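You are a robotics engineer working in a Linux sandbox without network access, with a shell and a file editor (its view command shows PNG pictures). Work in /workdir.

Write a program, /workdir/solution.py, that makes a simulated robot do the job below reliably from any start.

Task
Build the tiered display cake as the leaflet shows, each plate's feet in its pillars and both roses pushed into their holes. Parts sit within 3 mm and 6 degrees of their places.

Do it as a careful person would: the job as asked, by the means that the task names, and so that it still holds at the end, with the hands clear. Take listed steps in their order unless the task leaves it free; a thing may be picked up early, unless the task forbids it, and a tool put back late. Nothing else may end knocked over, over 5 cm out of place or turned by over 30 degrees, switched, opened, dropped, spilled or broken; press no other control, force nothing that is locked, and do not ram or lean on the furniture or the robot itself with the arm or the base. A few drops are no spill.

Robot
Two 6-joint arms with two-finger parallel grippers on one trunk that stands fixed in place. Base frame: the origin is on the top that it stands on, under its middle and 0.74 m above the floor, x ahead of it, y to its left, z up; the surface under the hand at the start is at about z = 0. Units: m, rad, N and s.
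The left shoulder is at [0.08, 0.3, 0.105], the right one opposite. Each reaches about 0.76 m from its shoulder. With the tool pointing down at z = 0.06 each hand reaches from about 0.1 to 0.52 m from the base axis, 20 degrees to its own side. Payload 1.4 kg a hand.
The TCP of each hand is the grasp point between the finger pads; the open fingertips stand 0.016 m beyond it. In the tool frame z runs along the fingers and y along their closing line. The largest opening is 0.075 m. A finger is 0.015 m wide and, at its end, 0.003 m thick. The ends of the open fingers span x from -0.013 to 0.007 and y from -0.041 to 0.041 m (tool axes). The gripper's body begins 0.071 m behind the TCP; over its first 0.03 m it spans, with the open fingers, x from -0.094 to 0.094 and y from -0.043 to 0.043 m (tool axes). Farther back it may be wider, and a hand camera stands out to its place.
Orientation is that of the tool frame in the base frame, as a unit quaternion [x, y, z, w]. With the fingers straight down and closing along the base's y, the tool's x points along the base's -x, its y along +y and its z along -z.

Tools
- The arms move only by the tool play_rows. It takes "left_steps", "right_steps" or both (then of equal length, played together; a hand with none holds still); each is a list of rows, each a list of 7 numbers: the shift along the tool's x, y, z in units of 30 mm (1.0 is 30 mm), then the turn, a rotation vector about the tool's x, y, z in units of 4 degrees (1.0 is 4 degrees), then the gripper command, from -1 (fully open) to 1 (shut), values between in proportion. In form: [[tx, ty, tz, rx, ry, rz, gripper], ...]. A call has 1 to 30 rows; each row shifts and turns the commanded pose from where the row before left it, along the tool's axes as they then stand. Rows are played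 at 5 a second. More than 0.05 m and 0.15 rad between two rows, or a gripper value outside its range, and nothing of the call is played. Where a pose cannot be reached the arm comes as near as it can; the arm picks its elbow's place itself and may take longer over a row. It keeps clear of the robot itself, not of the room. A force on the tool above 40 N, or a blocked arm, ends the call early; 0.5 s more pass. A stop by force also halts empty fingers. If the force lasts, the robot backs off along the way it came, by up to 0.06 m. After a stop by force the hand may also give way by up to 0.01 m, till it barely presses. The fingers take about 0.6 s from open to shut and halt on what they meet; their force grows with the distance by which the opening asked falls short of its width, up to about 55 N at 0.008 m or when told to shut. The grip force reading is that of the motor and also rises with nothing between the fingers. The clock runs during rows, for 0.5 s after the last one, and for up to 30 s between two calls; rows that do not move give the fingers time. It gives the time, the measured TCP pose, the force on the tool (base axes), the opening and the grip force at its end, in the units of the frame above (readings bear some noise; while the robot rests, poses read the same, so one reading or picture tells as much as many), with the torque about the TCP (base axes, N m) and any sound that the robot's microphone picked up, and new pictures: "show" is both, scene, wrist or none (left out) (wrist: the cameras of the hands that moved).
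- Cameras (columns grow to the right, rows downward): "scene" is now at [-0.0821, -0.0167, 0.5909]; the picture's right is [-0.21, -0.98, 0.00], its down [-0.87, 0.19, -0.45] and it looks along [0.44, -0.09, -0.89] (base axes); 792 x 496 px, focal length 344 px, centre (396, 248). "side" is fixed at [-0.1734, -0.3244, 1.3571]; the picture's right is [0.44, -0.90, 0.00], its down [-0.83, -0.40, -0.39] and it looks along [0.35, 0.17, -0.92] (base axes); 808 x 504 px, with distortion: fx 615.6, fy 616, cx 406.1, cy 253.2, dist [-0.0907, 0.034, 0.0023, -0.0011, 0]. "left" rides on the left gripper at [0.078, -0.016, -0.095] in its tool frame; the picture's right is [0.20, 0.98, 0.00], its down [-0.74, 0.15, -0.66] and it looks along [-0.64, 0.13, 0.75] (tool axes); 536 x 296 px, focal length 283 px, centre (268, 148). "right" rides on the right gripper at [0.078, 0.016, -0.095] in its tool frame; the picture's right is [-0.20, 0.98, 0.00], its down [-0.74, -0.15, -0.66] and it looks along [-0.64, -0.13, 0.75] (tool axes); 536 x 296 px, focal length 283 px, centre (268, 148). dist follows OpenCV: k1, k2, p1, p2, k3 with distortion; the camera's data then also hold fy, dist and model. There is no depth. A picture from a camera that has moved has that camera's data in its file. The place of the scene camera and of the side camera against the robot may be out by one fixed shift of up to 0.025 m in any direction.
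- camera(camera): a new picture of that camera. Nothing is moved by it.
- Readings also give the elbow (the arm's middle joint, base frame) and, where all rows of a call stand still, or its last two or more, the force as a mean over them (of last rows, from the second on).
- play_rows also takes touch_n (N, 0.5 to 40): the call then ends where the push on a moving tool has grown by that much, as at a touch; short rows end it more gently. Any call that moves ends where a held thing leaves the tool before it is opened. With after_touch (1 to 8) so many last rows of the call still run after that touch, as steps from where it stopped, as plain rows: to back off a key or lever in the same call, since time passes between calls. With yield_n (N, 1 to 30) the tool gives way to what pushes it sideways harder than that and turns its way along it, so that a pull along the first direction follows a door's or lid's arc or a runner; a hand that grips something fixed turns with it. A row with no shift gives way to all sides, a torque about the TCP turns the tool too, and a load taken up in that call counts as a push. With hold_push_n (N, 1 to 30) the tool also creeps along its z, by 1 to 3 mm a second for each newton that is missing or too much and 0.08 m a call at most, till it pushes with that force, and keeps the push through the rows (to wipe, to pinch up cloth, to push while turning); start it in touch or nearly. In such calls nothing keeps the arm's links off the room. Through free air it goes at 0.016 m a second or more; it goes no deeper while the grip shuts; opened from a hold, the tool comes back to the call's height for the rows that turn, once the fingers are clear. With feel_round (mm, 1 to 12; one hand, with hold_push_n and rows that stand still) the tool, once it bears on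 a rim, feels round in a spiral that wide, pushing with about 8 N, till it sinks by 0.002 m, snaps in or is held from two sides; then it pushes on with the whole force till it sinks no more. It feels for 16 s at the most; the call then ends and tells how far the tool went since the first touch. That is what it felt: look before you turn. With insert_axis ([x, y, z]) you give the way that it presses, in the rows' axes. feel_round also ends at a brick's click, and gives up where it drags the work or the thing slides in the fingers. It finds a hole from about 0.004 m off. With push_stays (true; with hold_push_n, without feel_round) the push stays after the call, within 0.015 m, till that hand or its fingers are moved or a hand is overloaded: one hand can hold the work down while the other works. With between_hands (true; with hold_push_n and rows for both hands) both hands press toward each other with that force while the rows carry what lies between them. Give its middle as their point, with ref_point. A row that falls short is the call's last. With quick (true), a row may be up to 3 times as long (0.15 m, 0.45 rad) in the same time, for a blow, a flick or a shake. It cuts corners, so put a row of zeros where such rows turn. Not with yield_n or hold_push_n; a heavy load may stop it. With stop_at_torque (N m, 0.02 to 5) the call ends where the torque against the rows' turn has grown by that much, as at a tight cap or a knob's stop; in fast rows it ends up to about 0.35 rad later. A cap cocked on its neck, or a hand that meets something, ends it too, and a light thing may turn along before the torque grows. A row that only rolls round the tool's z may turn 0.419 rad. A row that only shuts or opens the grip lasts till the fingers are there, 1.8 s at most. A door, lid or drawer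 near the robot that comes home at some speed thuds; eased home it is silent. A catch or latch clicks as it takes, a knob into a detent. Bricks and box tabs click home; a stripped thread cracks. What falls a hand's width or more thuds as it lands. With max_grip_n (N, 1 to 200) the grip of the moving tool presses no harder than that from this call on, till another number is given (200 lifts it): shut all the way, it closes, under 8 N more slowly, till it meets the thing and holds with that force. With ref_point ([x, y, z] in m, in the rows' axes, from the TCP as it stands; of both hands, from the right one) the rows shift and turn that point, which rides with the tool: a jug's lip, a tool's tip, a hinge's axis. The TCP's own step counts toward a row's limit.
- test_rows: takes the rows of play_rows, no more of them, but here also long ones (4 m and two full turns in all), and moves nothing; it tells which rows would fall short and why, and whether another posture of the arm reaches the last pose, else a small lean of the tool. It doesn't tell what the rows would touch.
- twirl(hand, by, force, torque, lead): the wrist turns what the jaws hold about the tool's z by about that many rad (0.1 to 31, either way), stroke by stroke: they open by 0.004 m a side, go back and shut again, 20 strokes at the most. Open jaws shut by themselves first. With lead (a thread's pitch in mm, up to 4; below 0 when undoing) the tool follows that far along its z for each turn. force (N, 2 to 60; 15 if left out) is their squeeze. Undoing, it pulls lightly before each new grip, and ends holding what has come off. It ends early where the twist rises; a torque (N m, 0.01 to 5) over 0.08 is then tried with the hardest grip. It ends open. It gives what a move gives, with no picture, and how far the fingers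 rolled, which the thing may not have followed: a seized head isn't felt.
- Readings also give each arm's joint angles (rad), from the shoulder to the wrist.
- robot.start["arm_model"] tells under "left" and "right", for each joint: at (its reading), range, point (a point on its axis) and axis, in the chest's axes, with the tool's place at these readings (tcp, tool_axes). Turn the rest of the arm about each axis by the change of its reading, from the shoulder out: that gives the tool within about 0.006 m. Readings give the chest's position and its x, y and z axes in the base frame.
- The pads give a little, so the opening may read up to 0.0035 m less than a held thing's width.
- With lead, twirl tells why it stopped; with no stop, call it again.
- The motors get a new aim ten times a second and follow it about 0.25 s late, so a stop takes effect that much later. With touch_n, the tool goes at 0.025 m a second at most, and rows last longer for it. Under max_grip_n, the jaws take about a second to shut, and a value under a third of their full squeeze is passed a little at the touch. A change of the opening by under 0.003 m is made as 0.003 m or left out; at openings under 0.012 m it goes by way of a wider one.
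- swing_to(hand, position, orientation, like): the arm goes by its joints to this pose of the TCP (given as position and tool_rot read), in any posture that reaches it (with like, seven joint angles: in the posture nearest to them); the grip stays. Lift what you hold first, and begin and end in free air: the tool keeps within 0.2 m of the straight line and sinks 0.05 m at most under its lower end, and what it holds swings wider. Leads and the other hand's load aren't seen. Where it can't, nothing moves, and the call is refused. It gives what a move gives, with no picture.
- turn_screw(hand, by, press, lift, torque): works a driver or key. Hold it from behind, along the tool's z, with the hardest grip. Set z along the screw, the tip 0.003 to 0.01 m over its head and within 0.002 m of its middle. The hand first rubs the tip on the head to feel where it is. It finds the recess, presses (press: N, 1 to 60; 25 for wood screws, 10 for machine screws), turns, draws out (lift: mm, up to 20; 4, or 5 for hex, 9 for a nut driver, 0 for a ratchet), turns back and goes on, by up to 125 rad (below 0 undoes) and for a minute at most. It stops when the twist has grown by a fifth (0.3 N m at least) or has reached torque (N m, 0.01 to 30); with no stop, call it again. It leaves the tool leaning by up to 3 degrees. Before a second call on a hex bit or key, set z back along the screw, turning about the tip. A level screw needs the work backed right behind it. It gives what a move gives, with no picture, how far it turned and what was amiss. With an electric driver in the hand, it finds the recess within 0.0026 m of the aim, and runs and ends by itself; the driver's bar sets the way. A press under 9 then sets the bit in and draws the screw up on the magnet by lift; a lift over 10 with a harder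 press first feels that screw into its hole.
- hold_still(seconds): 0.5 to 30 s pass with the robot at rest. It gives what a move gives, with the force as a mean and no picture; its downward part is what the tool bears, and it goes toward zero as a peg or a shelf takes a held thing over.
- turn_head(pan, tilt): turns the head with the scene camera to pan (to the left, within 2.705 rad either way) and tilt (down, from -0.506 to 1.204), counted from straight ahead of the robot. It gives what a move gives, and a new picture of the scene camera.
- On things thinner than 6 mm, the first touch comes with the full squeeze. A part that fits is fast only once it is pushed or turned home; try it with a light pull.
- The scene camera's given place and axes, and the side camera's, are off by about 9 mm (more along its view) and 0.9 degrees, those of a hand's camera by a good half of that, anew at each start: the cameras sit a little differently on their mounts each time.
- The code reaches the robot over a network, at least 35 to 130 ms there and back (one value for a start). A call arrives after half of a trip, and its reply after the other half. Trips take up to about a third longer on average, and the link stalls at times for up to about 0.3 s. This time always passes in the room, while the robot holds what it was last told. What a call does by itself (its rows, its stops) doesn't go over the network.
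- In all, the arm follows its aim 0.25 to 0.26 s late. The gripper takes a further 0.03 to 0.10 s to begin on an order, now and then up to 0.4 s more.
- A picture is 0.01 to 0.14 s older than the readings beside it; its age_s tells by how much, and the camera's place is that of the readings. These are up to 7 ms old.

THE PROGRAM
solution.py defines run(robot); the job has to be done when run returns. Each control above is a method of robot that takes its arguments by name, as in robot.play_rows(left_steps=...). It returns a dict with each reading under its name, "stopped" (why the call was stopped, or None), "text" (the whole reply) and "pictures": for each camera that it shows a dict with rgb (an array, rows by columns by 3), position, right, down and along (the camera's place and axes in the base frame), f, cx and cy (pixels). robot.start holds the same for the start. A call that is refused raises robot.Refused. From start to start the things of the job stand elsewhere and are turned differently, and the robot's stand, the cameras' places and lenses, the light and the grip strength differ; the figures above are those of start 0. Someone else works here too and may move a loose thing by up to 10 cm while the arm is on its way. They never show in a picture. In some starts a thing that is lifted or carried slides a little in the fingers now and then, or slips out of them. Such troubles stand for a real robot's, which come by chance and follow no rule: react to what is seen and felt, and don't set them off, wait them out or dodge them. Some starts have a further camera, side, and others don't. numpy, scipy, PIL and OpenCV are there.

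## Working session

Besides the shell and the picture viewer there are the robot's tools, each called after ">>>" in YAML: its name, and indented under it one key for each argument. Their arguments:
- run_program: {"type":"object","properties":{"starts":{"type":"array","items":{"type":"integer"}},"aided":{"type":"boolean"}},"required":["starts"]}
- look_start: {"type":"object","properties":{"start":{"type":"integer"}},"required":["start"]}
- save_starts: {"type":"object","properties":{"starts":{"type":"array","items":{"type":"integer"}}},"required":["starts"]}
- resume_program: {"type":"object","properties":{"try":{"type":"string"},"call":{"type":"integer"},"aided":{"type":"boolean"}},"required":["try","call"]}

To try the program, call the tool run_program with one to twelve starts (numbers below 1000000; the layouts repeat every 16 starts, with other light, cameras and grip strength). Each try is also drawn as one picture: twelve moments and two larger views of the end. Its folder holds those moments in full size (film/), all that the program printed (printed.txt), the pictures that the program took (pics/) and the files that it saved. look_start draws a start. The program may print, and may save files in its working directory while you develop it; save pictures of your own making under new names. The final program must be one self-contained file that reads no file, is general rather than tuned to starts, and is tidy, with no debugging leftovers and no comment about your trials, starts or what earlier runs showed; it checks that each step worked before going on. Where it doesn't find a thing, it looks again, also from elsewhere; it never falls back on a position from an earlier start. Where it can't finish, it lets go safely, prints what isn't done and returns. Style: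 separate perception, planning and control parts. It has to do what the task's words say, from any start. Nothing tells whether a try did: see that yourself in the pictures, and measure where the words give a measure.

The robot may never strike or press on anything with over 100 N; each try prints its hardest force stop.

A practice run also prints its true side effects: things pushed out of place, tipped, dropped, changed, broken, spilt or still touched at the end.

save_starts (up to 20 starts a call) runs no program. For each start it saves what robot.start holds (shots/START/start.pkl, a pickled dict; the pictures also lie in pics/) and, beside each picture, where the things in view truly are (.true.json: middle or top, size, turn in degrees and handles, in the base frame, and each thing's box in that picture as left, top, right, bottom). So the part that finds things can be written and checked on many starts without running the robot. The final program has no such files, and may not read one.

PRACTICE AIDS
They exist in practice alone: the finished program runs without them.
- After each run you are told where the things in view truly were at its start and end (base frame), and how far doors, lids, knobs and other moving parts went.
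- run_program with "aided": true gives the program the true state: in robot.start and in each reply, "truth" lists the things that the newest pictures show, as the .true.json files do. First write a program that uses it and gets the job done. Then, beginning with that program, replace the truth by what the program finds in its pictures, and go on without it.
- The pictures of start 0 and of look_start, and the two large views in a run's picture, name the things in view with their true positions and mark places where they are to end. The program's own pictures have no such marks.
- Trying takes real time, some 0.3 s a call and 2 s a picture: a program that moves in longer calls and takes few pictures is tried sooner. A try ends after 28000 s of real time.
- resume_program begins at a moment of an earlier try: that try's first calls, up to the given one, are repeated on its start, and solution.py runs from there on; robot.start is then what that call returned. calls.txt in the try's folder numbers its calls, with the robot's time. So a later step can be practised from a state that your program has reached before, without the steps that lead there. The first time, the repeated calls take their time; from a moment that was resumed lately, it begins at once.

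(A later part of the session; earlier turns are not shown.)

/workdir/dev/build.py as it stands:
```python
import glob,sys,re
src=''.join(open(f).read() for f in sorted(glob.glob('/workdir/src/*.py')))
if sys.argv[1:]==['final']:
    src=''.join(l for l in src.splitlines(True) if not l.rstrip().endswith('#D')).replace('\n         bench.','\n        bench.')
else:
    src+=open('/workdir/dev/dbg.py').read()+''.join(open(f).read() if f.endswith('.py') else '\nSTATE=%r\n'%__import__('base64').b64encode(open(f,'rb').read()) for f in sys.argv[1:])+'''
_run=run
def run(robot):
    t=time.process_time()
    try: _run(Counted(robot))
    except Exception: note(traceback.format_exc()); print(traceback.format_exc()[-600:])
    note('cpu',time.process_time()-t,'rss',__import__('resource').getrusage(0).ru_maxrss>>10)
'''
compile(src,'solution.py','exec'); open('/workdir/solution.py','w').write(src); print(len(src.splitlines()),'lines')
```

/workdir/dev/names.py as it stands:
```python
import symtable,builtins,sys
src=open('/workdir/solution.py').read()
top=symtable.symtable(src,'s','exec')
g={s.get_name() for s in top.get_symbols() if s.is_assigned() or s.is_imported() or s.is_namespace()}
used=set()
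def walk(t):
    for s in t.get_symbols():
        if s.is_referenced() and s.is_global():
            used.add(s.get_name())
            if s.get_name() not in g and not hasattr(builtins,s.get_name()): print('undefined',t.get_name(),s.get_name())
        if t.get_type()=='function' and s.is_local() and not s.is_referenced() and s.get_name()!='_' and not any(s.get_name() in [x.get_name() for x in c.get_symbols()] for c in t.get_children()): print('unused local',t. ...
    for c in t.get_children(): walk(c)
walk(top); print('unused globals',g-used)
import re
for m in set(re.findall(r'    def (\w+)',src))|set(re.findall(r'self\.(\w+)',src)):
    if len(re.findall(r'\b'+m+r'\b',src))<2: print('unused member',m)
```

View /tmp/z.png

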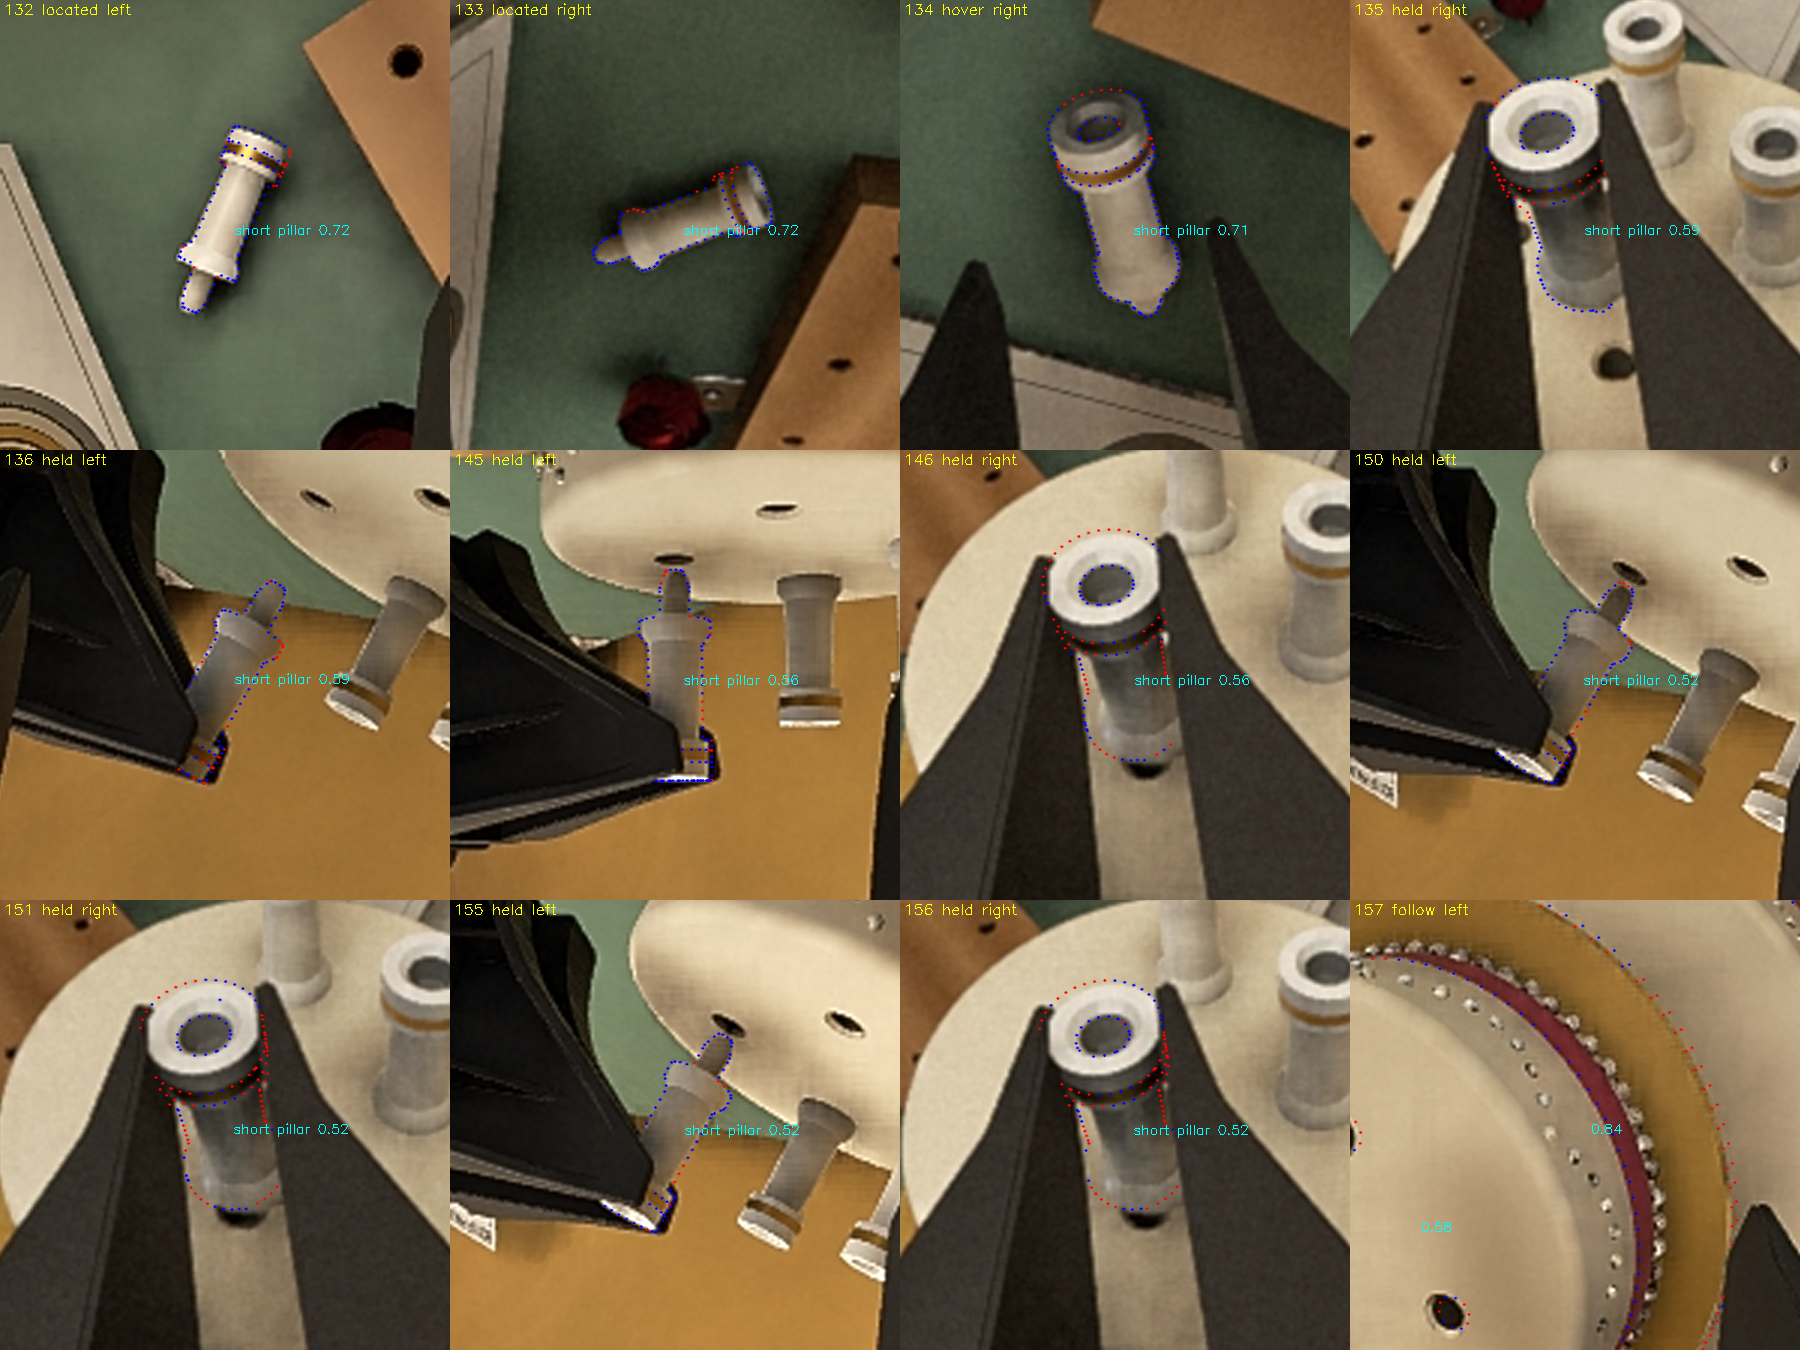

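```bash
cd /workdir && python3 dev/build.py final && cp solution.py dev/final_E.py && python3 dev/names.py | grep -E "undefined|unused (globals|member)"; awk 'length>120' solution.py | wc -l; grep -n -E "note\(|#D|truth|open\(['\"]|pickle|traceback" solution.py | head; sed -n 1,40p solution.py
```

```text
2470 lines
unused globals {'run'}
0
"""Builds the tiered display cake with a two-armed robot.

The file has five parts: geometry (the robot's and the parts' shapes), perception,
planning, control, and the job itself, which follows the leaflet's steps.
"""
from collections import Counter
from contextlib import suppress
from copy import copy
from dataclasses import dataclass, replace
from functools import cached_property

import cv2
import numpy as np
from scipy import ndimage
from scipy.optimize import least_squares
from scipy.spatial.transform import Rotation

# ======================================================================================
# Geometry
# ======================================================================================

DEG = np.pi / 180
MM = 1e-3
UP = np.array([0.0, 0.0, 1.0])
HANDS = ("left", "right")


def norm(v):
    return np.linalg.norm(v, axis=-1)


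def unit(v):
    v = np.asarray(v, float)
    return v / np.maximum(norm(v), 1e-12)[..., None]


def wrap(angle, period=2 * np.pi):
    return (angle + period / 2) % period - period / 2
```

>>> run_program:
  starts: [126,127,128,129,130,131,132,134,135,136]

```text
start 126: the program ran to its end; ended at 1471 s after 756 calls; force stops 0; side effects: none; picture: runs/063_start126/film.png
truly, at the start (base frame, m): middle cake tier middle [0.29, -0.45, 0.063], turned -90.0 degrees; top cake tier middle [0.455, -0.455, 0.06], turned -90.0 degrees; tall pillar middle [0.406, 0.132, 0.032], turned 111.0 degrees; short pillar middle [0.392, 0.0, 0.009], turned 6.0 degrees; tall pillar middle [0.358, 0.305, 0.032], turned -71.0 degrees; short pillar middle [0.214, 0.304, 0.009], turned -42.0 degrees; tall pillar middle [0.422, 0.212, 0.032], turned 127.0 degrees; short pillar middle [0.084, -0.061, 0.009], turned -113.0 degrees; tall pillar middle [0.44, 0.05, 0.032], turned -46.0 degrees; short pillar middle [0.486, -0.156, 0.009], turned -104.0 degrees; pink sugar rose middle [0.197, 0.212, 0.019], turned -26.0 degrees; red sugar rose middle [0.482, -0.23, 0.019], turned 84.0 degrees; bottom cake tier middle [0.31, -0.2, 0.032], turned -90.0 degrees; leaflet middle [0.581, 0.108, 0.133], turned -86.0 degrees
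truly, at the end (base frame, m): middle cake tier middle [0.311, -0.2, 0.135], turned -90.0 degrees; top cake tier middle [0.311, -0.2, 0.22], turned -90.0 degrees; tall pillar middle [0.273, -0.163, 0.083], turned -10.0 degrees; short pillar middle [0.289, -0.222, 0.176], turned 51.0 degrees; tall pillar middle [0.347, -0.236, 0.083], turned -171.0 degrees; short pillar middle [0.333, -0.178, 0.176], turned -110.0 degrees; tall pillar middle [0.346, -0.163, 0.083], turned 36.0 degrees; short pillar middle [0.333, -0.221, 0.176], turned -101.0 degrees; tall pillar middle [0.273, -0.237, 0.083], turned -67.0 degrees; short pillar middle [0.289, -0.178, 0.176], turned -170.0 degrees; pink sugar rose middle [0.31, -0.201, 0.07], turned -57.0 degrees; red sugar rose middle [0.31, -0.2, 0.25], turned 74.0 degrees; bottom cake tier middle [0.31, -0.2, 0.032], turned -90.0 degrees; leaflet middle [0.581, 0.108, 0.133], turned -86.0 degrees

start 127: the program ran to its end; ended at 1359 s after 679 calls; force stops 0; side effects: none; picture: runs/063_start127/film.png
truly, at the start (base frame, m): middle cake tier middle [0.29, -0.4, 0.063], turned -90.0 degrees; top cake tier middle [0.455, -0.405, 0.06], turned -90.0 degrees; tall pillar middle [0.205, 0.119, 0.011], turned 102.0 degrees; short pillar middle [0.38, 0.308, 0.009], turned -92.0 degrees; tall pillar middle [0.414, 0.123, 0.011], turned -85.0 degrees; short pillar middle [0.116, 0.059, 0.009], turned -57.0 degrees; tall pillar middle [0.424, 0.101, 0.032], turned 42.0 degrees; short pillar middle [0.391, 0.041, 0.009], turned 108.0 degrees; tall pillar middle [0.123, 0.142, 0.032], turned -78.0 degrees; short pillar middle [0.383, 0.2, 0.009], turned -46.0 degrees; pink sugar rose middle [0.416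, 0.187, 0.013], turned 114.0 degrees; red sugar rose middle [0.41, 0.262, 0.019], turned -169.0 degrees; bottom cake tier middle [0.31, -0.15, 0.032], turned -90.0 degrees; leaflet middle [0.577, 0.167, 0.133], turned -83.0 degrees
truly, at the end (base frame, m): middle cake tier middle [0.311, -0.15, 0.135], turned -90.0 degrees; top cake tier middle [0.312, -0.15, 0.22], turned -90.0 degrees; tall pillar middle [0.347, -0.113, 0.083], turned -117.0 degrees; short pillar middle [0.333, -0.127, 0.176], turned -30.0 degrees; tall pillar middle [0.273, -0.113, 0.083], turned -156.0 degrees; short pillar middle [0.333, -0.171, 0.176], turned -108.0 degrees; tall pillar middle [0.273, -0.186, 0.083], turned 92.0 degrees; short pillar middle [0.29, -0.172, 0.176], turned 50.0 degrees; tall pillar middle [0.347, -0.186, 0.083], turned -98.0 degrees; short pillar middle [0.289, -0.128, 0.176], turned 152.0 degrees; pink sugar rose middle [0.31, -0.15, 0.07], turned -147.0 degrees; red sugar rose middle [0.311, -0.15, 0.25], turned 153.0 degrees; bottom cake tier middle [0.31, -0.15, 0.032], turned -90.0 degrees; leaflet middle [0.577, 0.167, 0.133], turned -83.0 degrees

start 128: the program ran to its end; ended at 1353 s after 630 calls; force stops 0; side effects: none; picture: runs/063_start128/film.png
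truly, at the start (base frame, m): middle cake tier middle [0.29, -0.4, 0.063], turned -90.0 degrees; top cake tier middle [0.455, -0.405, 0.06], turned -90.0 degrees; tall pillar middle [0.188, 0.064, 0.032], turned -111.0 degrees; short pillar middle [0.136, -0.097, 0.009], turned 26.0 degrees; tall pillar middle [0.113, 0.194, 0.032], turned 49.0 degrees; short pillar middle [0.217, 0.174, 0.009], turned 101.0 degrees; tall pillar middle [0.445, 0.234, 0.032], turned -107.0 degrees; short pillar middle [0.495, -0.13, 0.009], turned -177.0 degrees; tall pillar middle [0.214, 0.11, 0.032], turned 165.0 degrees; short pillar middle [0.412, 0.027, 0.009], turned 133.0 degrees; pink sugar rose middle [0.467, -0.037, 0.019], turned 66.0 degrees; red sugar rose middle [0.439, 0.167, 0.019], turned 26.0 degrees; bottom cake tier middle [0.31, -0.15, 0.032], turned -90.0 degrees; leaflet middle [0.606, 0.101, 0.133], turned -89.0 degrees
truly, at the end (base frame, m): middle cake tier middle [0.311, -0.149, 0.135], turned -90.0 degrees; top cake tier middle [0.31, -0.15, 0.22], turned -90.0 degrees; tall pillar middle [0.273, -0.186, 0.083], turned -23.0 degrees; short pillar middle [0.332, -0.171, 0.176], turned 169.0 degrees; tall pillar middle [0.347, -0.186, 0.083], turned -41.0 degrees; short pillar middle [0.289, -0.171, 0.176], turned 76.0 degrees; tall pillar middle [0.347, -0.113, 0.083], turned 171.0 degrees; short pillar middle [0.289, -0.127, 0.176], turned 43.0 degrees; tall pillar middle [0.273, -0.113, 0.083], turned 164.0 degrees; short pillar middle [0.333, -0.127, 0.176], turned -14.0 degrees; pink sugar rose middle [0.31, -0.151, 0.07], turned 176.0 degrees; red sugar rose middle [0.31, -0.15, 0.25], turned 26.0 degrees; bottom cake tier middle [0.31,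 -0.15, 0.032], turned -90.0 degrees
short pillar: it is no longer where it was
short pillar: the left arm's move ended early: stopped in row 8 (left hand): the held thing left the tool; the commanded pose is now the measured one

start 129: the program ran to its end; ended at 1387 s after 751 calls; force stops 0; side effects: none; picture: runs/063_start129/film.png
truly, at the start (base frame, m): middle cake tier middle [0.29, -0.4, 0.063], turned -90.0 degrees; top cake tier middle [0.455, -0.405, 0.06], turned -90.0 degrees; tall pillar middle [0.156, -0.013, 0.032], turned -5.0 degrees; short pillar middle [0.309, 0.344, 0.009], turned 115.0 degrees; tall pillar middle [0.095, 0.071, 0.032], turned -99.0 degrees; short pillar middle [0.424, 0.037, 0.009], turned -128.0 degrees; tall pillar middle [0.198, 0.373, 0.032], turned -22.0 degrees; short pillar middle [0.489, -0.197, 0.009], turned -112.0 degrees; tall pillar middle [0.311, -0.006, 0.032], turned -81.0 degrees; short pillar middle [0.426, 0.209, 0.009], turned -115.0 degrees; pink sugar rose middle [0.175, 0.071, 0.019], turned -126.0 degrees; red sugar rose middle [0.427, 0.104, 0.019], turned -140.0 degrees; bottom cake tier middle [0.31, -0.15, 0.032], turned -90.0 degrees; leaflet middle [0.607, 0.116, 0.133], turned -89.0 degrees
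truly, at the end (base frame, m): middle cake tier middle [0.31, -0.15, 0.135], turned -89.0 degrees; top cake tier middle [0.311, -0.15, 0.22], turned -89.0 degrees; tall pillar middle [0.273, -0.187, 0.083], turned 25.0 degrees; short pillar middle [0.332, -0.172, 0.176], turned -30.0 degrees; tall pillar middle [0.347, -0.186, 0.083], turned -161.0 degrees; short pillar middle [0.288, -0.128, 0.176], turned 85.0 degrees; tall pillar middle [0.347, -0.113, 0.083], turned 157.0 degrees; short pillar middle [0.332, -0.128, 0.176], turned -159.0 degrees; tall pillar middle [0.273, -0.113, 0.083], turned -20.0 degrees; short pillar middle [0.288, -0.172, 0.176], turned -23.0 degrees; pink sugar rose middle [0.31, -0.15, 0.07], turned -95.0 degrees; red sugar rose middle [0.311, -0.15, 0.25], turned 176.0 degrees; bottom cake tier middle [0.31, -0.15, 0.032], turned -90.0 degrees
short pillar: it does not go into its seat
short pillar: no camera can get a sight of the place
short pillar: it does not go into its seat

start 130: the program ran to its end; ended at 1427 s after 687 calls; force stops 0; side effects: none; picture: runs/063_start130/film.png
truly, at the start (base frame, m): middle cake tier middle [0.29, -0.4, 0.063], turned -90.0 degrees; top cake tier middle [0.455, -0.405, 0.06], turned -90.0 degrees; tall pillar middle [0.427, 0.274, 0.032], turned 166.0 degrees; short pillar middle [0.373, 0.348, 0.009], turned 136.0 degrees; tall pillar middle [0.205, 0.271, 0.032], turned -3.0 degrees; short pillar middle [0.216, 0.025, 0.009], turned 177.0 degrees; tall pillar middle [0.16, 0.255, 0.032], turned -165.0 degrees; short pillar middle [0.415, 0.007, 0.009], turned 106.0 degrees; tall pillar middle [0.134, 0.32, 0.032], turned 35.0 degrees; short pillar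 middle [0.162, 0.054, 0.009], turned -145.0 degrees; pink sugar rose middle [0.491, -0.228, 0.019], turned 61.0 degrees; red sugar rose middle [0.136, -0.089, 0.019], turned 153.0 degrees; bottom cake tier middle [0.31, -0.15, 0.032], turned -90.0 degrees; leaflet middle [0.604, 0.053, 0.133], turned -90.0 degrees
truly, at the end (base frame, m): middle cake tier middle [0.31, -0.15, 0.135], turned -90.0 degrees; top cake tier middle [0.31, -0.149, 0.22], turned -89.0 degrees; tall pillar middle [0.347, -0.187, 0.083], turned 79.0 degrees; short pillar middle [0.332, -0.171, 0.176], turned -34.0 degrees; tall pillar middle [0.347, -0.113, 0.083], turned -1.0 degrees; short pillar middle [0.289, -0.127, 0.176], turned 103.0 degrees; tall pillar middle [0.274, -0.187, 0.083], turned 123.0 degrees; short pillar middle [0.332, -0.127, 0.176], turned -4.0 degrees; tall pillar middle [0.274, -0.113, 0.083], turned 25.0 degrees; short pillar middle [0.289, -0.171, 0.176], turned 159.0 degrees; pink sugar rose middle [0.31, -0.15, 0.07], turned 142.0 degrees; red sugar rose middle [0.31, -0.149, 0.25], turned -177.0 degrees; bottom cake tier middle [0.31, -0.15, 0.032], turned -90.0 degrees
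tall pillar: the left hand cannot get to it

start 131: the program ran to its end; ended at 1368 s after 660 calls; force stops 0; side effects: none; picture: runs/063_start131/film.png
truly, at the start (base frame, m): middle cake tier middle [0.29, -0.45, 0.063], turned -90.0 degrees; top cake tier middle [0.455, -0.455, 0.06], turned -90.0 degrees; tall pillar middle [0.125, -0.009, 0.032], turned -15.0 degrees; short pillar middle [0.358, 0.223, 0.009], turned -100.0 degrees; tall pillar middle [0.15, 0.091, 0.032], turned -163.0 degrees; short pillar middle [0.431, 0.229, 0.009], turned 91.0 degrees; tall pillar middle [0.237, 0.028, 0.032], turned 28.0 degrees; short pillar middle [0.395, 0.09, 0.009], turned 31.0 degrees; tall pillar middle [0.423, 0.16, 0.032], turned -102.0 degrees; short pillar middle [0.499, -0.285, 0.009], turned 81.0 degrees; pink sugar rose middle [0.435, 0.098, 0.019], turned -135.0 degrees; red sugar rose middle [0.201, 0.152, 0.019], turned 151.0 degrees; bottom cake tier middle [0.31, -0.2, 0.032], turned -90.0 degrees; leaflet middle [0.592, 0.063, 0.133], turned -86.0 degrees
truly, at the end (base frame, m): middle cake tier middle [0.311, -0.2, 0.135], turned -91.0 degrees; top cake tier middle [0.311, -0.199, 0.22], turned -90.0 degrees; tall pillar middle [0.347, -0.237, 0.083], turned 35.0 degrees; short pillar middle [0.289, -0.221, 0.176], turned 3.0 degrees; tall pillar middle [0.347, -0.163, 0.083], turned -84.0 degrees; short pillar middle [0.333, -0.178, 0.176], turned 0.0 degrees; tall pillar middle [0.274, -0.163, 0.083], turned 128.0 degrees; short pillar middle [0.289, -0.177, 0.176], turned -43.0 degrees; tall pillar middle [0.274, -0.237, 0.083], turned -60.0 degrees; short pillar middle [0.333, -0.222, 0.176],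 turned 100.0 degrees; pink sugar rose middle [0.31, -0.2, 0.07], turned 24.0 degrees; red sugar rose middle [0.311, -0.199, 0.25], turned 150.0 degrees; bottom cake tier middle [0.31, -0.2, 0.032], turned -90.0 degrees
pink rose: it is no longer where it was

start 132: the program ran to its end; ended at 1288 s after 624 calls; force stops 0; side effects: none; picture: runs/063_start132/film.png
truly, at the start (base frame, m): middle cake tier middle [0.29, -0.4, 0.063], turned -90.0 degrees; top cake tier middle [0.455, -0.405, 0.06], turned -90.0 degrees; tall pillar middle [0.119, -0.025, 0.032], turned -166.0 degrees; short pillar middle [0.239, 0.084, 0.009], turned -148.0 degrees; tall pillar middle [0.466, 0.129, 0.032], turned -18.0 degrees; short pillar middle [0.424, 0.188, 0.009], turned -33.0 degrees; tall pillar middle [0.425, 0.303, 0.032], turned -7.0 degrees; short pillar middle [0.12, 0.118, 0.009], turned -15.0 degrees; tall pillar middle [0.466, -0.053, 0.032], turned -178.0 degrees; short pillar middle [0.333, 0.292, 0.009], turned -150.0 degrees; pink sugar rose middle [0.248, -0.008, 0.013], turned 30.0 degrees; red sugar rose middle [0.193, 0.253, 0.019], turned -144.0 degrees; bottom cake tier middle [0.31, -0.15, 0.032], turned -90.0 degrees; leaflet middle [0.6, 0.072, 0.133], turned -90.0 degrees
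truly, at the end (base frame, m): middle cake tier middle [0.309, -0.15, 0.135], turned -90.0 degrees; top cake tier middle [0.31, -0.149, 0.22], turned -90.0 degrees; tall pillar middle [0.347, -0.186, 0.083], turned 173.0 degrees; short pillar middle [0.287, -0.128, 0.176], turned 101.0 degrees; tall pillar middle [0.273, -0.113, 0.083], turned -129.0 degrees; short pillar middle [0.331, -0.128, 0.176], turned -20.0 degrees; tall pillar middle [0.346, -0.113, 0.083], turned -116.0 degrees; short pillar middle [0.331, -0.171, 0.176], turned -28.0 degrees; tall pillar middle [0.273, -0.187, 0.083], turned -72.0 degrees; short pillar middle [0.288, -0.171, 0.176], turned 22.0 degrees; pink sugar rose middle [0.31, -0.15, 0.07], turned -94.0 degrees; red sugar rose middle [0.309, -0.149, 0.25], turned -155.0 degrees; bottom cake tier middle [0.31, -0.15, 0.032], turned -90.0 degrees

start 134: the program ran to its end; ended at 1377 s after 656 calls; force stops 0; side effects: none; picture: runs/063_start134/film.png
truly, at the start (base frame, m): middle cake tier middle [0.29, -0.45, 0.063], turned -90.0 degrees; top cake tier middle [0.455, -0.455, 0.06], turned -90.0 degrees; tall pillar middle [0.134, 0.028, 0.032], turned 113.0 degrees; short pillar middle [0.333, 0.308, 0.009], turned -151.0 degrees; tall pillar middle [0.413, 0.137, 0.032], turned -141.0 degrees; short pillar middle [0.195, -0.033, 0.009], turned 25.0 degrees; tall pillar middle [0.296, 0.268, 0.011], turned 175.0 degrees; short pillar middle [0.197, 0.098, 0.009], turned 174.0 degrees; tall pillar middle [0.118, 0.205, 0.032], turned -74.0 degrees; short pillar middle [0.407, -0.017, 0.009], turned -52.0 degrees; pink sugar rose middle [0.202, 0.17, 0.019], turned -132.0 degrees; red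 sugar rose middle [0.397, 0.065, 0.019], turned -177.0 degrees; bottom cake tier middle [0.31, -0.2, 0.032], turned -90.0 degrees; leaflet middle [0.566, 0.125, 0.133], turned -94.0 degrees
truly, at the end (base frame, m): middle cake tier middle [0.31, -0.2, 0.135], turned -89.0 degrees; top cake tier middle [0.311, -0.2, 0.22], turned -89.0 degrees; tall pillar middle [0.347, -0.163, 0.083], turned 93.0 degrees; short pillar middle [0.333, -0.222, 0.176], turned -30.0 degrees; tall pillar middle [0.274, -0.237, 0.083], turned -109.0 degrees; short pillar middle [0.332, -0.178, 0.176], turned -24.0 degrees; tall pillar middle [0.273, -0.164, 0.083], turned -24.0 degrees; short pillar middle [0.289, -0.222, 0.176], turned -8.0 degrees; tall pillar middle [0.347, -0.236, 0.083], turned 175.0 degrees; short pillar middle [0.288, -0.179, 0.176], turned 69.0 degrees; pink sugar rose middle [0.31, -0.2, 0.07], turned 58.0 degrees; red sugar rose middle [0.31, -0.201, 0.251], turned -127.0 degrees; bottom cake tier middle [0.31, -0.2, 0.032], turned -90.0 degrees; leaflet middle [0.566, 0.125, 0.133], turned -94.0 degrees
pink rose: it is no longer where it was
pink rose: it is no longer where it was

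start 135: the program ran to its end; ended at 1370 s after 693 calls; force stops 0; side effects: none; picture: runs/063_start135/film.png
truly, at the start (base frame, m): middle cake tier middle [0.29, -0.3, 0.063], turned -90.0 degrees; top cake tier middle [0.455, -0.305, 0.06], turned -90.0 degrees; tall pillar middle [0.421, 0.132, 0.032], turned 97.0 degrees; short pillar middle [0.201, 0.188, 0.009], turned 178.0 degrees; tall pillar middle [0.156, 0.184, 0.032], turned -37.0 degrees; short pillar middle [0.148, 0.28, 0.009], turned -130.0 degrees; tall pillar middle [0.421, 0.295, 0.011], turned -104.0 degrees; short pillar middle [0.438, 0.342, 0.009], turned 163.0 degrees; tall pillar middle [0.425, 0.201, 0.032], turned 160.0 degrees; short pillar middle [0.168, 0.109, 0.009], turned -86.0 degrees; pink sugar rose middle [0.249, 0.461, 0.019], turned -154.0 degrees; red sugar rose middle [0.406, 0.269, 0.013], turned -156.0 degrees; leaflet middle [0.59, 0.172, 0.133], turned -84.0 degrees; bottom cake tier middle [0.31, -0.05, 0.032], turned -90.0 degrees
truly, at the end (base frame, m): middle cake tier middle [0.31, -0.049, 0.135], turned -90.0 degrees; top cake tier middle [0.31, -0.049, 0.22], turned -90.0 degrees; tall pillar middle [0.347, -0.087, 0.083], turned 27.0 degrees; short pillar middle [0.288, -0.071, 0.176], turned 20.0 degrees; tall pillar middle [0.273, -0.087, 0.083], turned -17.0 degrees; short pillar middle [0.332, -0.072, 0.176], turned -11.0 degrees; tall pillar middle [0.273, -0.013, 0.083], turned 128.0 degrees; short pillar middle [0.288, -0.027, 0.176], turned 5.0 degrees; tall pillar middle [0.347, -0.013, 0.083], turned 81.0 degrees; short pillar middle [0.332, -0.028, 0.176], turned -10.0 degrees; pink sugar rose middle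 [0.31, -0.05, 0.07], turned 46.0 degrees; red sugar rose middle [0.31, -0.049, 0.25], turned 16.0 degrees; bottom cake tier middle [0.31, -0.05, 0.032], turned -90.0 degrees; leaflet middle [0.59, 0.172, 0.133], turned -84.0 degrees

start 136: the program ran to its end; ended at 1343 s after 668 calls; force stops 0; side effects: none; picture: runs/063_start136/film.png
truly, at the start (base frame, m): middle cake tier middle [0.29, -0.4, 0.063], turned -90.0 degrees; top cake tier middle [0.455, -0.405, 0.06], turned -90.0 degrees; tall pillar middle [0.192, 0.196, 0.032], turned -58.0 degrees; short pillar middle [0.254, 0.291, 0.009], turned -20.0 degrees; tall pillar middle [0.144, 0.233, 0.011], turned 94.0 degrees; short pillar middle [0.158, 0.122, 0.009], turned -30.0 degrees; tall pillar middle [0.346, 0.377, 0.032], turned -79.0 degrees; short pillar middle [0.33, -0.007, 0.009], turned -95.0 degrees; tall pillar middle [0.457, -0.194, 0.032], turned 80.0 degrees; short pillar middle [0.417, 0.017, 0.009], turned 30.0 degrees; pink sugar rose middle [0.402, 0.314, 0.019], turned -77.0 degrees; red sugar rose middle [0.424, 0.242, 0.019], turned -108.0 degrees; bottom cake tier middle [0.31, -0.15, 0.032], turned -90.0 degrees; leaflet middle [0.578, 0.122, 0.133], turned -93.0 degrees
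truly, at the end (base frame, m): middle cake tier middle [0.309, -0.15, 0.135], turned -90.0 degrees; top cake tier middle [0.31, -0.151, 0.22], turned -90.0 degrees; tall pillar middle [0.273, -0.113, 0.083], turned -178.0 degrees; short pillar middle [0.287, -0.172, 0.176], turned 53.0 degrees; tall pillar middle [0.273, -0.187, 0.083], turned -2.0 degrees; short pillar middle [0.331, -0.172, 0.176], turned -30.0 degrees; tall pillar middle [0.347, -0.187, 0.083], turned 160.0 degrees; short pillar middle [0.288, -0.128, 0.176], turned 53.0 degrees; tall pillar middle [0.347, -0.113, 0.083], turned 140.0 degrees; short pillar middle [0.332, -0.128, 0.176], turned -10.0 degrees; pink sugar rose middle [0.31, -0.149, 0.07], turned -168.0 degrees; red sugar rose middle [0.31, -0.15, 0.25], turned -139.0 degrees; bottom cake tier middle [0.31, -0.15, 0.032], turned -90.0 degrees; leaflet middle [0.578, 0.122, 0.133], turned -93.0 degrees
```

View /workdir/runs/063_start128/film.png

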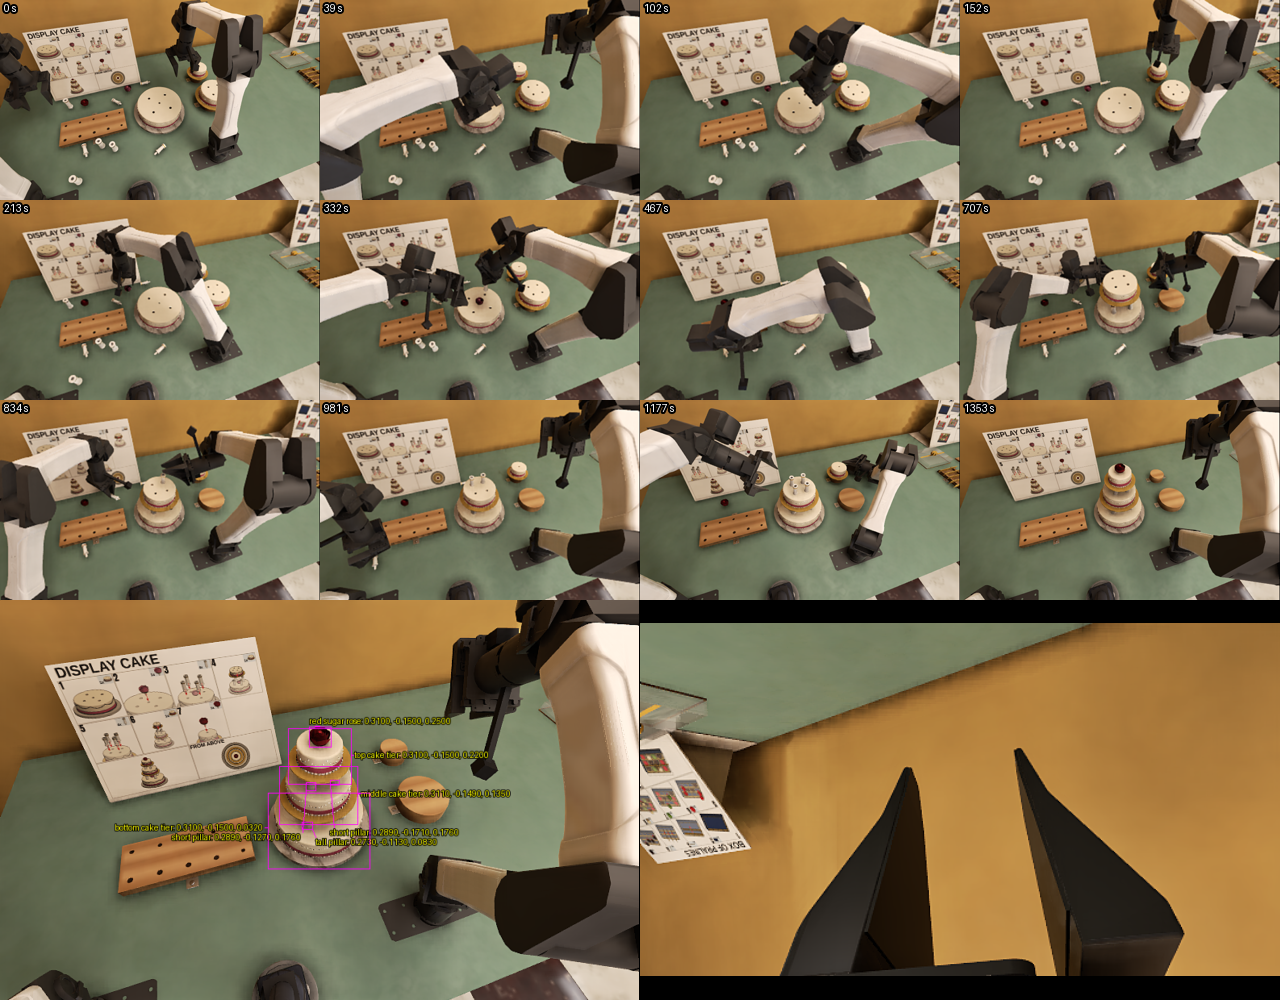

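View /workdir/runs/063_start129/film.png

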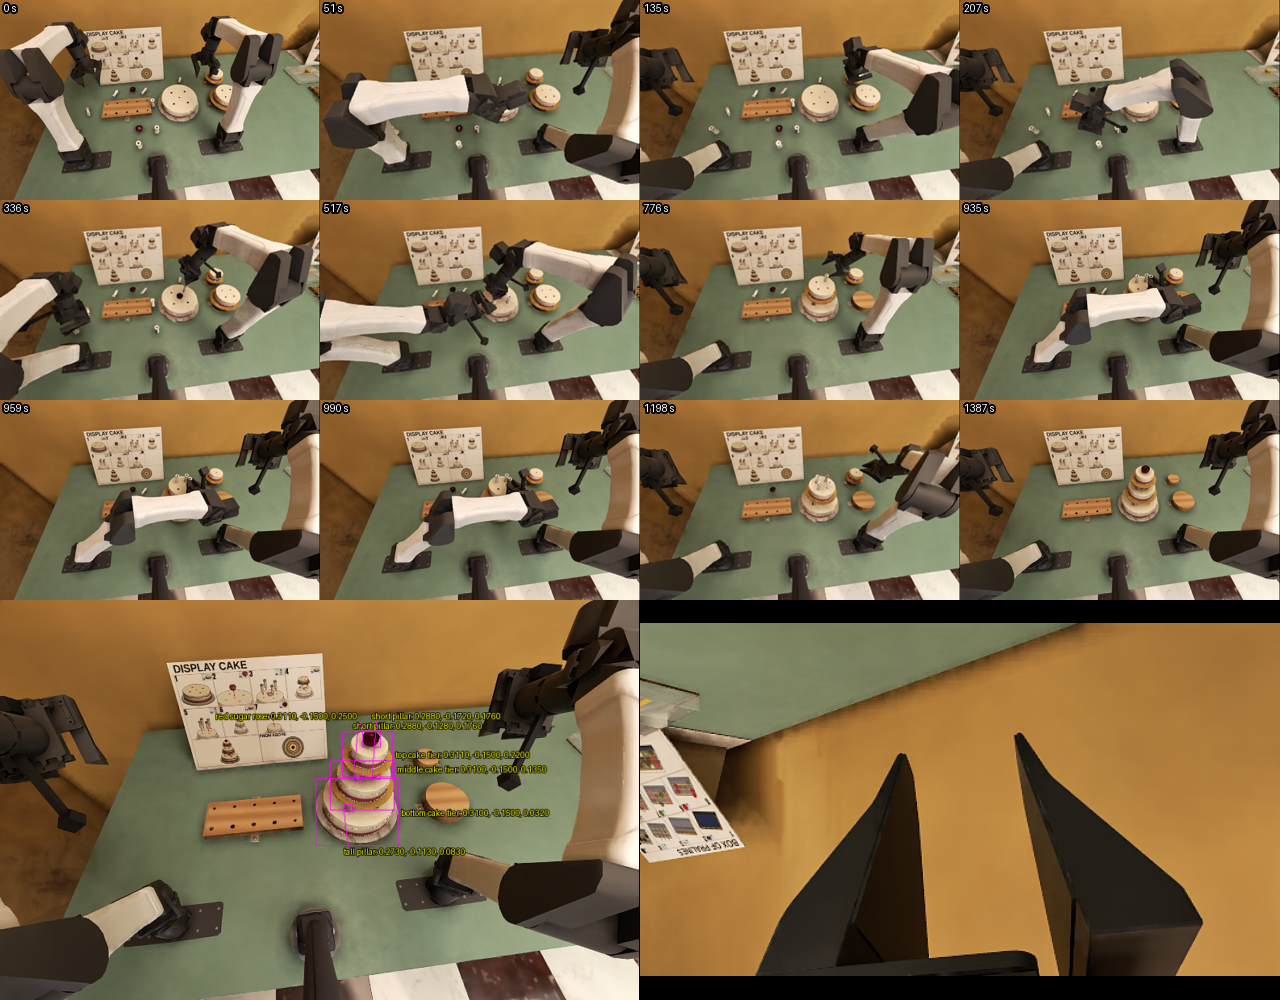

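```bash
cd /workdir && cmp solution.py dev/final_E.py && cmp solution.py runs/063_start126/solution.py && echo same; for d in runs/063_*; do echo $d: $(grep -c -i -E "thud|crack" $d/calls.txt) $(cat $d/printed.txt | wc -l); done; grep -n "#" solution.py | grep -v "# ====" | cut -c1-130
```

```text
same
runs/063_start126: 0 0
runs/063_start127: 0 0
runs/063_start128: 0 2
runs/063_start129: 0 3
runs/063_start130: 0 1
runs/063_start131: 0 1
runs/063_start132: 0 0
runs/063_start134: 0 2
runs/063_start135: 0 0
runs/063_start136: 0 0
19:# Geometry
127:    # For each moving link: its centre of mass, its mass, and how many joints carry it.
130:    # Spheres (x, z, radius in mm) that fill one finger, in tool axes.
247:# What a surface looks like. OPEN is whatever lies behind a thing, VAGUE has no one colour.
418:# The heights of the faces on which a stray part may come to lie.
430:    marks: tuple = ()    # for each view, how plainly it showed each edge point
465:# Perception
707:# The stretch of table (x, y) on which things are looked for.
818:# What gives a part away: a material, the shapes that have it, the backdrops that hide it, and its least half width.
820:# On a cake, only its gold band shows a pillar.
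1016:# Planning
1028:    # The gap wanted at close work by the base, upper arm, forearm, wrist, hand, fingers and load.
1030:    # A further berth that they give to things on the table; the long links' bulk is known only roughly.
1064:        # The robot keeps a wide and uncertain berth round the arms' feet, so gaps to those count for less.
1188:    tool: np.ndarray    # the tool's pose in the part's frame
1189:    back: np.ndarray    # the way by which the open hand leaves, in tool axes
1246:    offer: np.ndarray = None    # in a handover, the pose of the hand that gives
1298:    # What it costs to change hands, and to seat a tier facing another way than it did.
1513:# Control
1742:# The job
1797:    # ---- Getting about ----
1870:    # ---- Getting to know the place ----
1956:    # ---- Finding parts ----
2172:    # ---- After a setback ----
2211:    # ---- Taking the part ----
2281:    # ---- Bringing it to its seat ----
2368:    # ---- Setting it in ----
```

```bash
cd /workdir && grep -n -i "left the tool" runs/063_start128/calls.txt | cut -c1-250; sed -n 1,5p runs/063_start128/calls.txt | cut -c1-200; grep -l -i -E "sound|thud" runs/0[3-6]*/calls.txt | head
```

```text
1 1.4 s swing_to
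2 2.2 s swing_to
3 2.4 s camera
4 12.2 s play_rows
5 15.3 s play_rows
```

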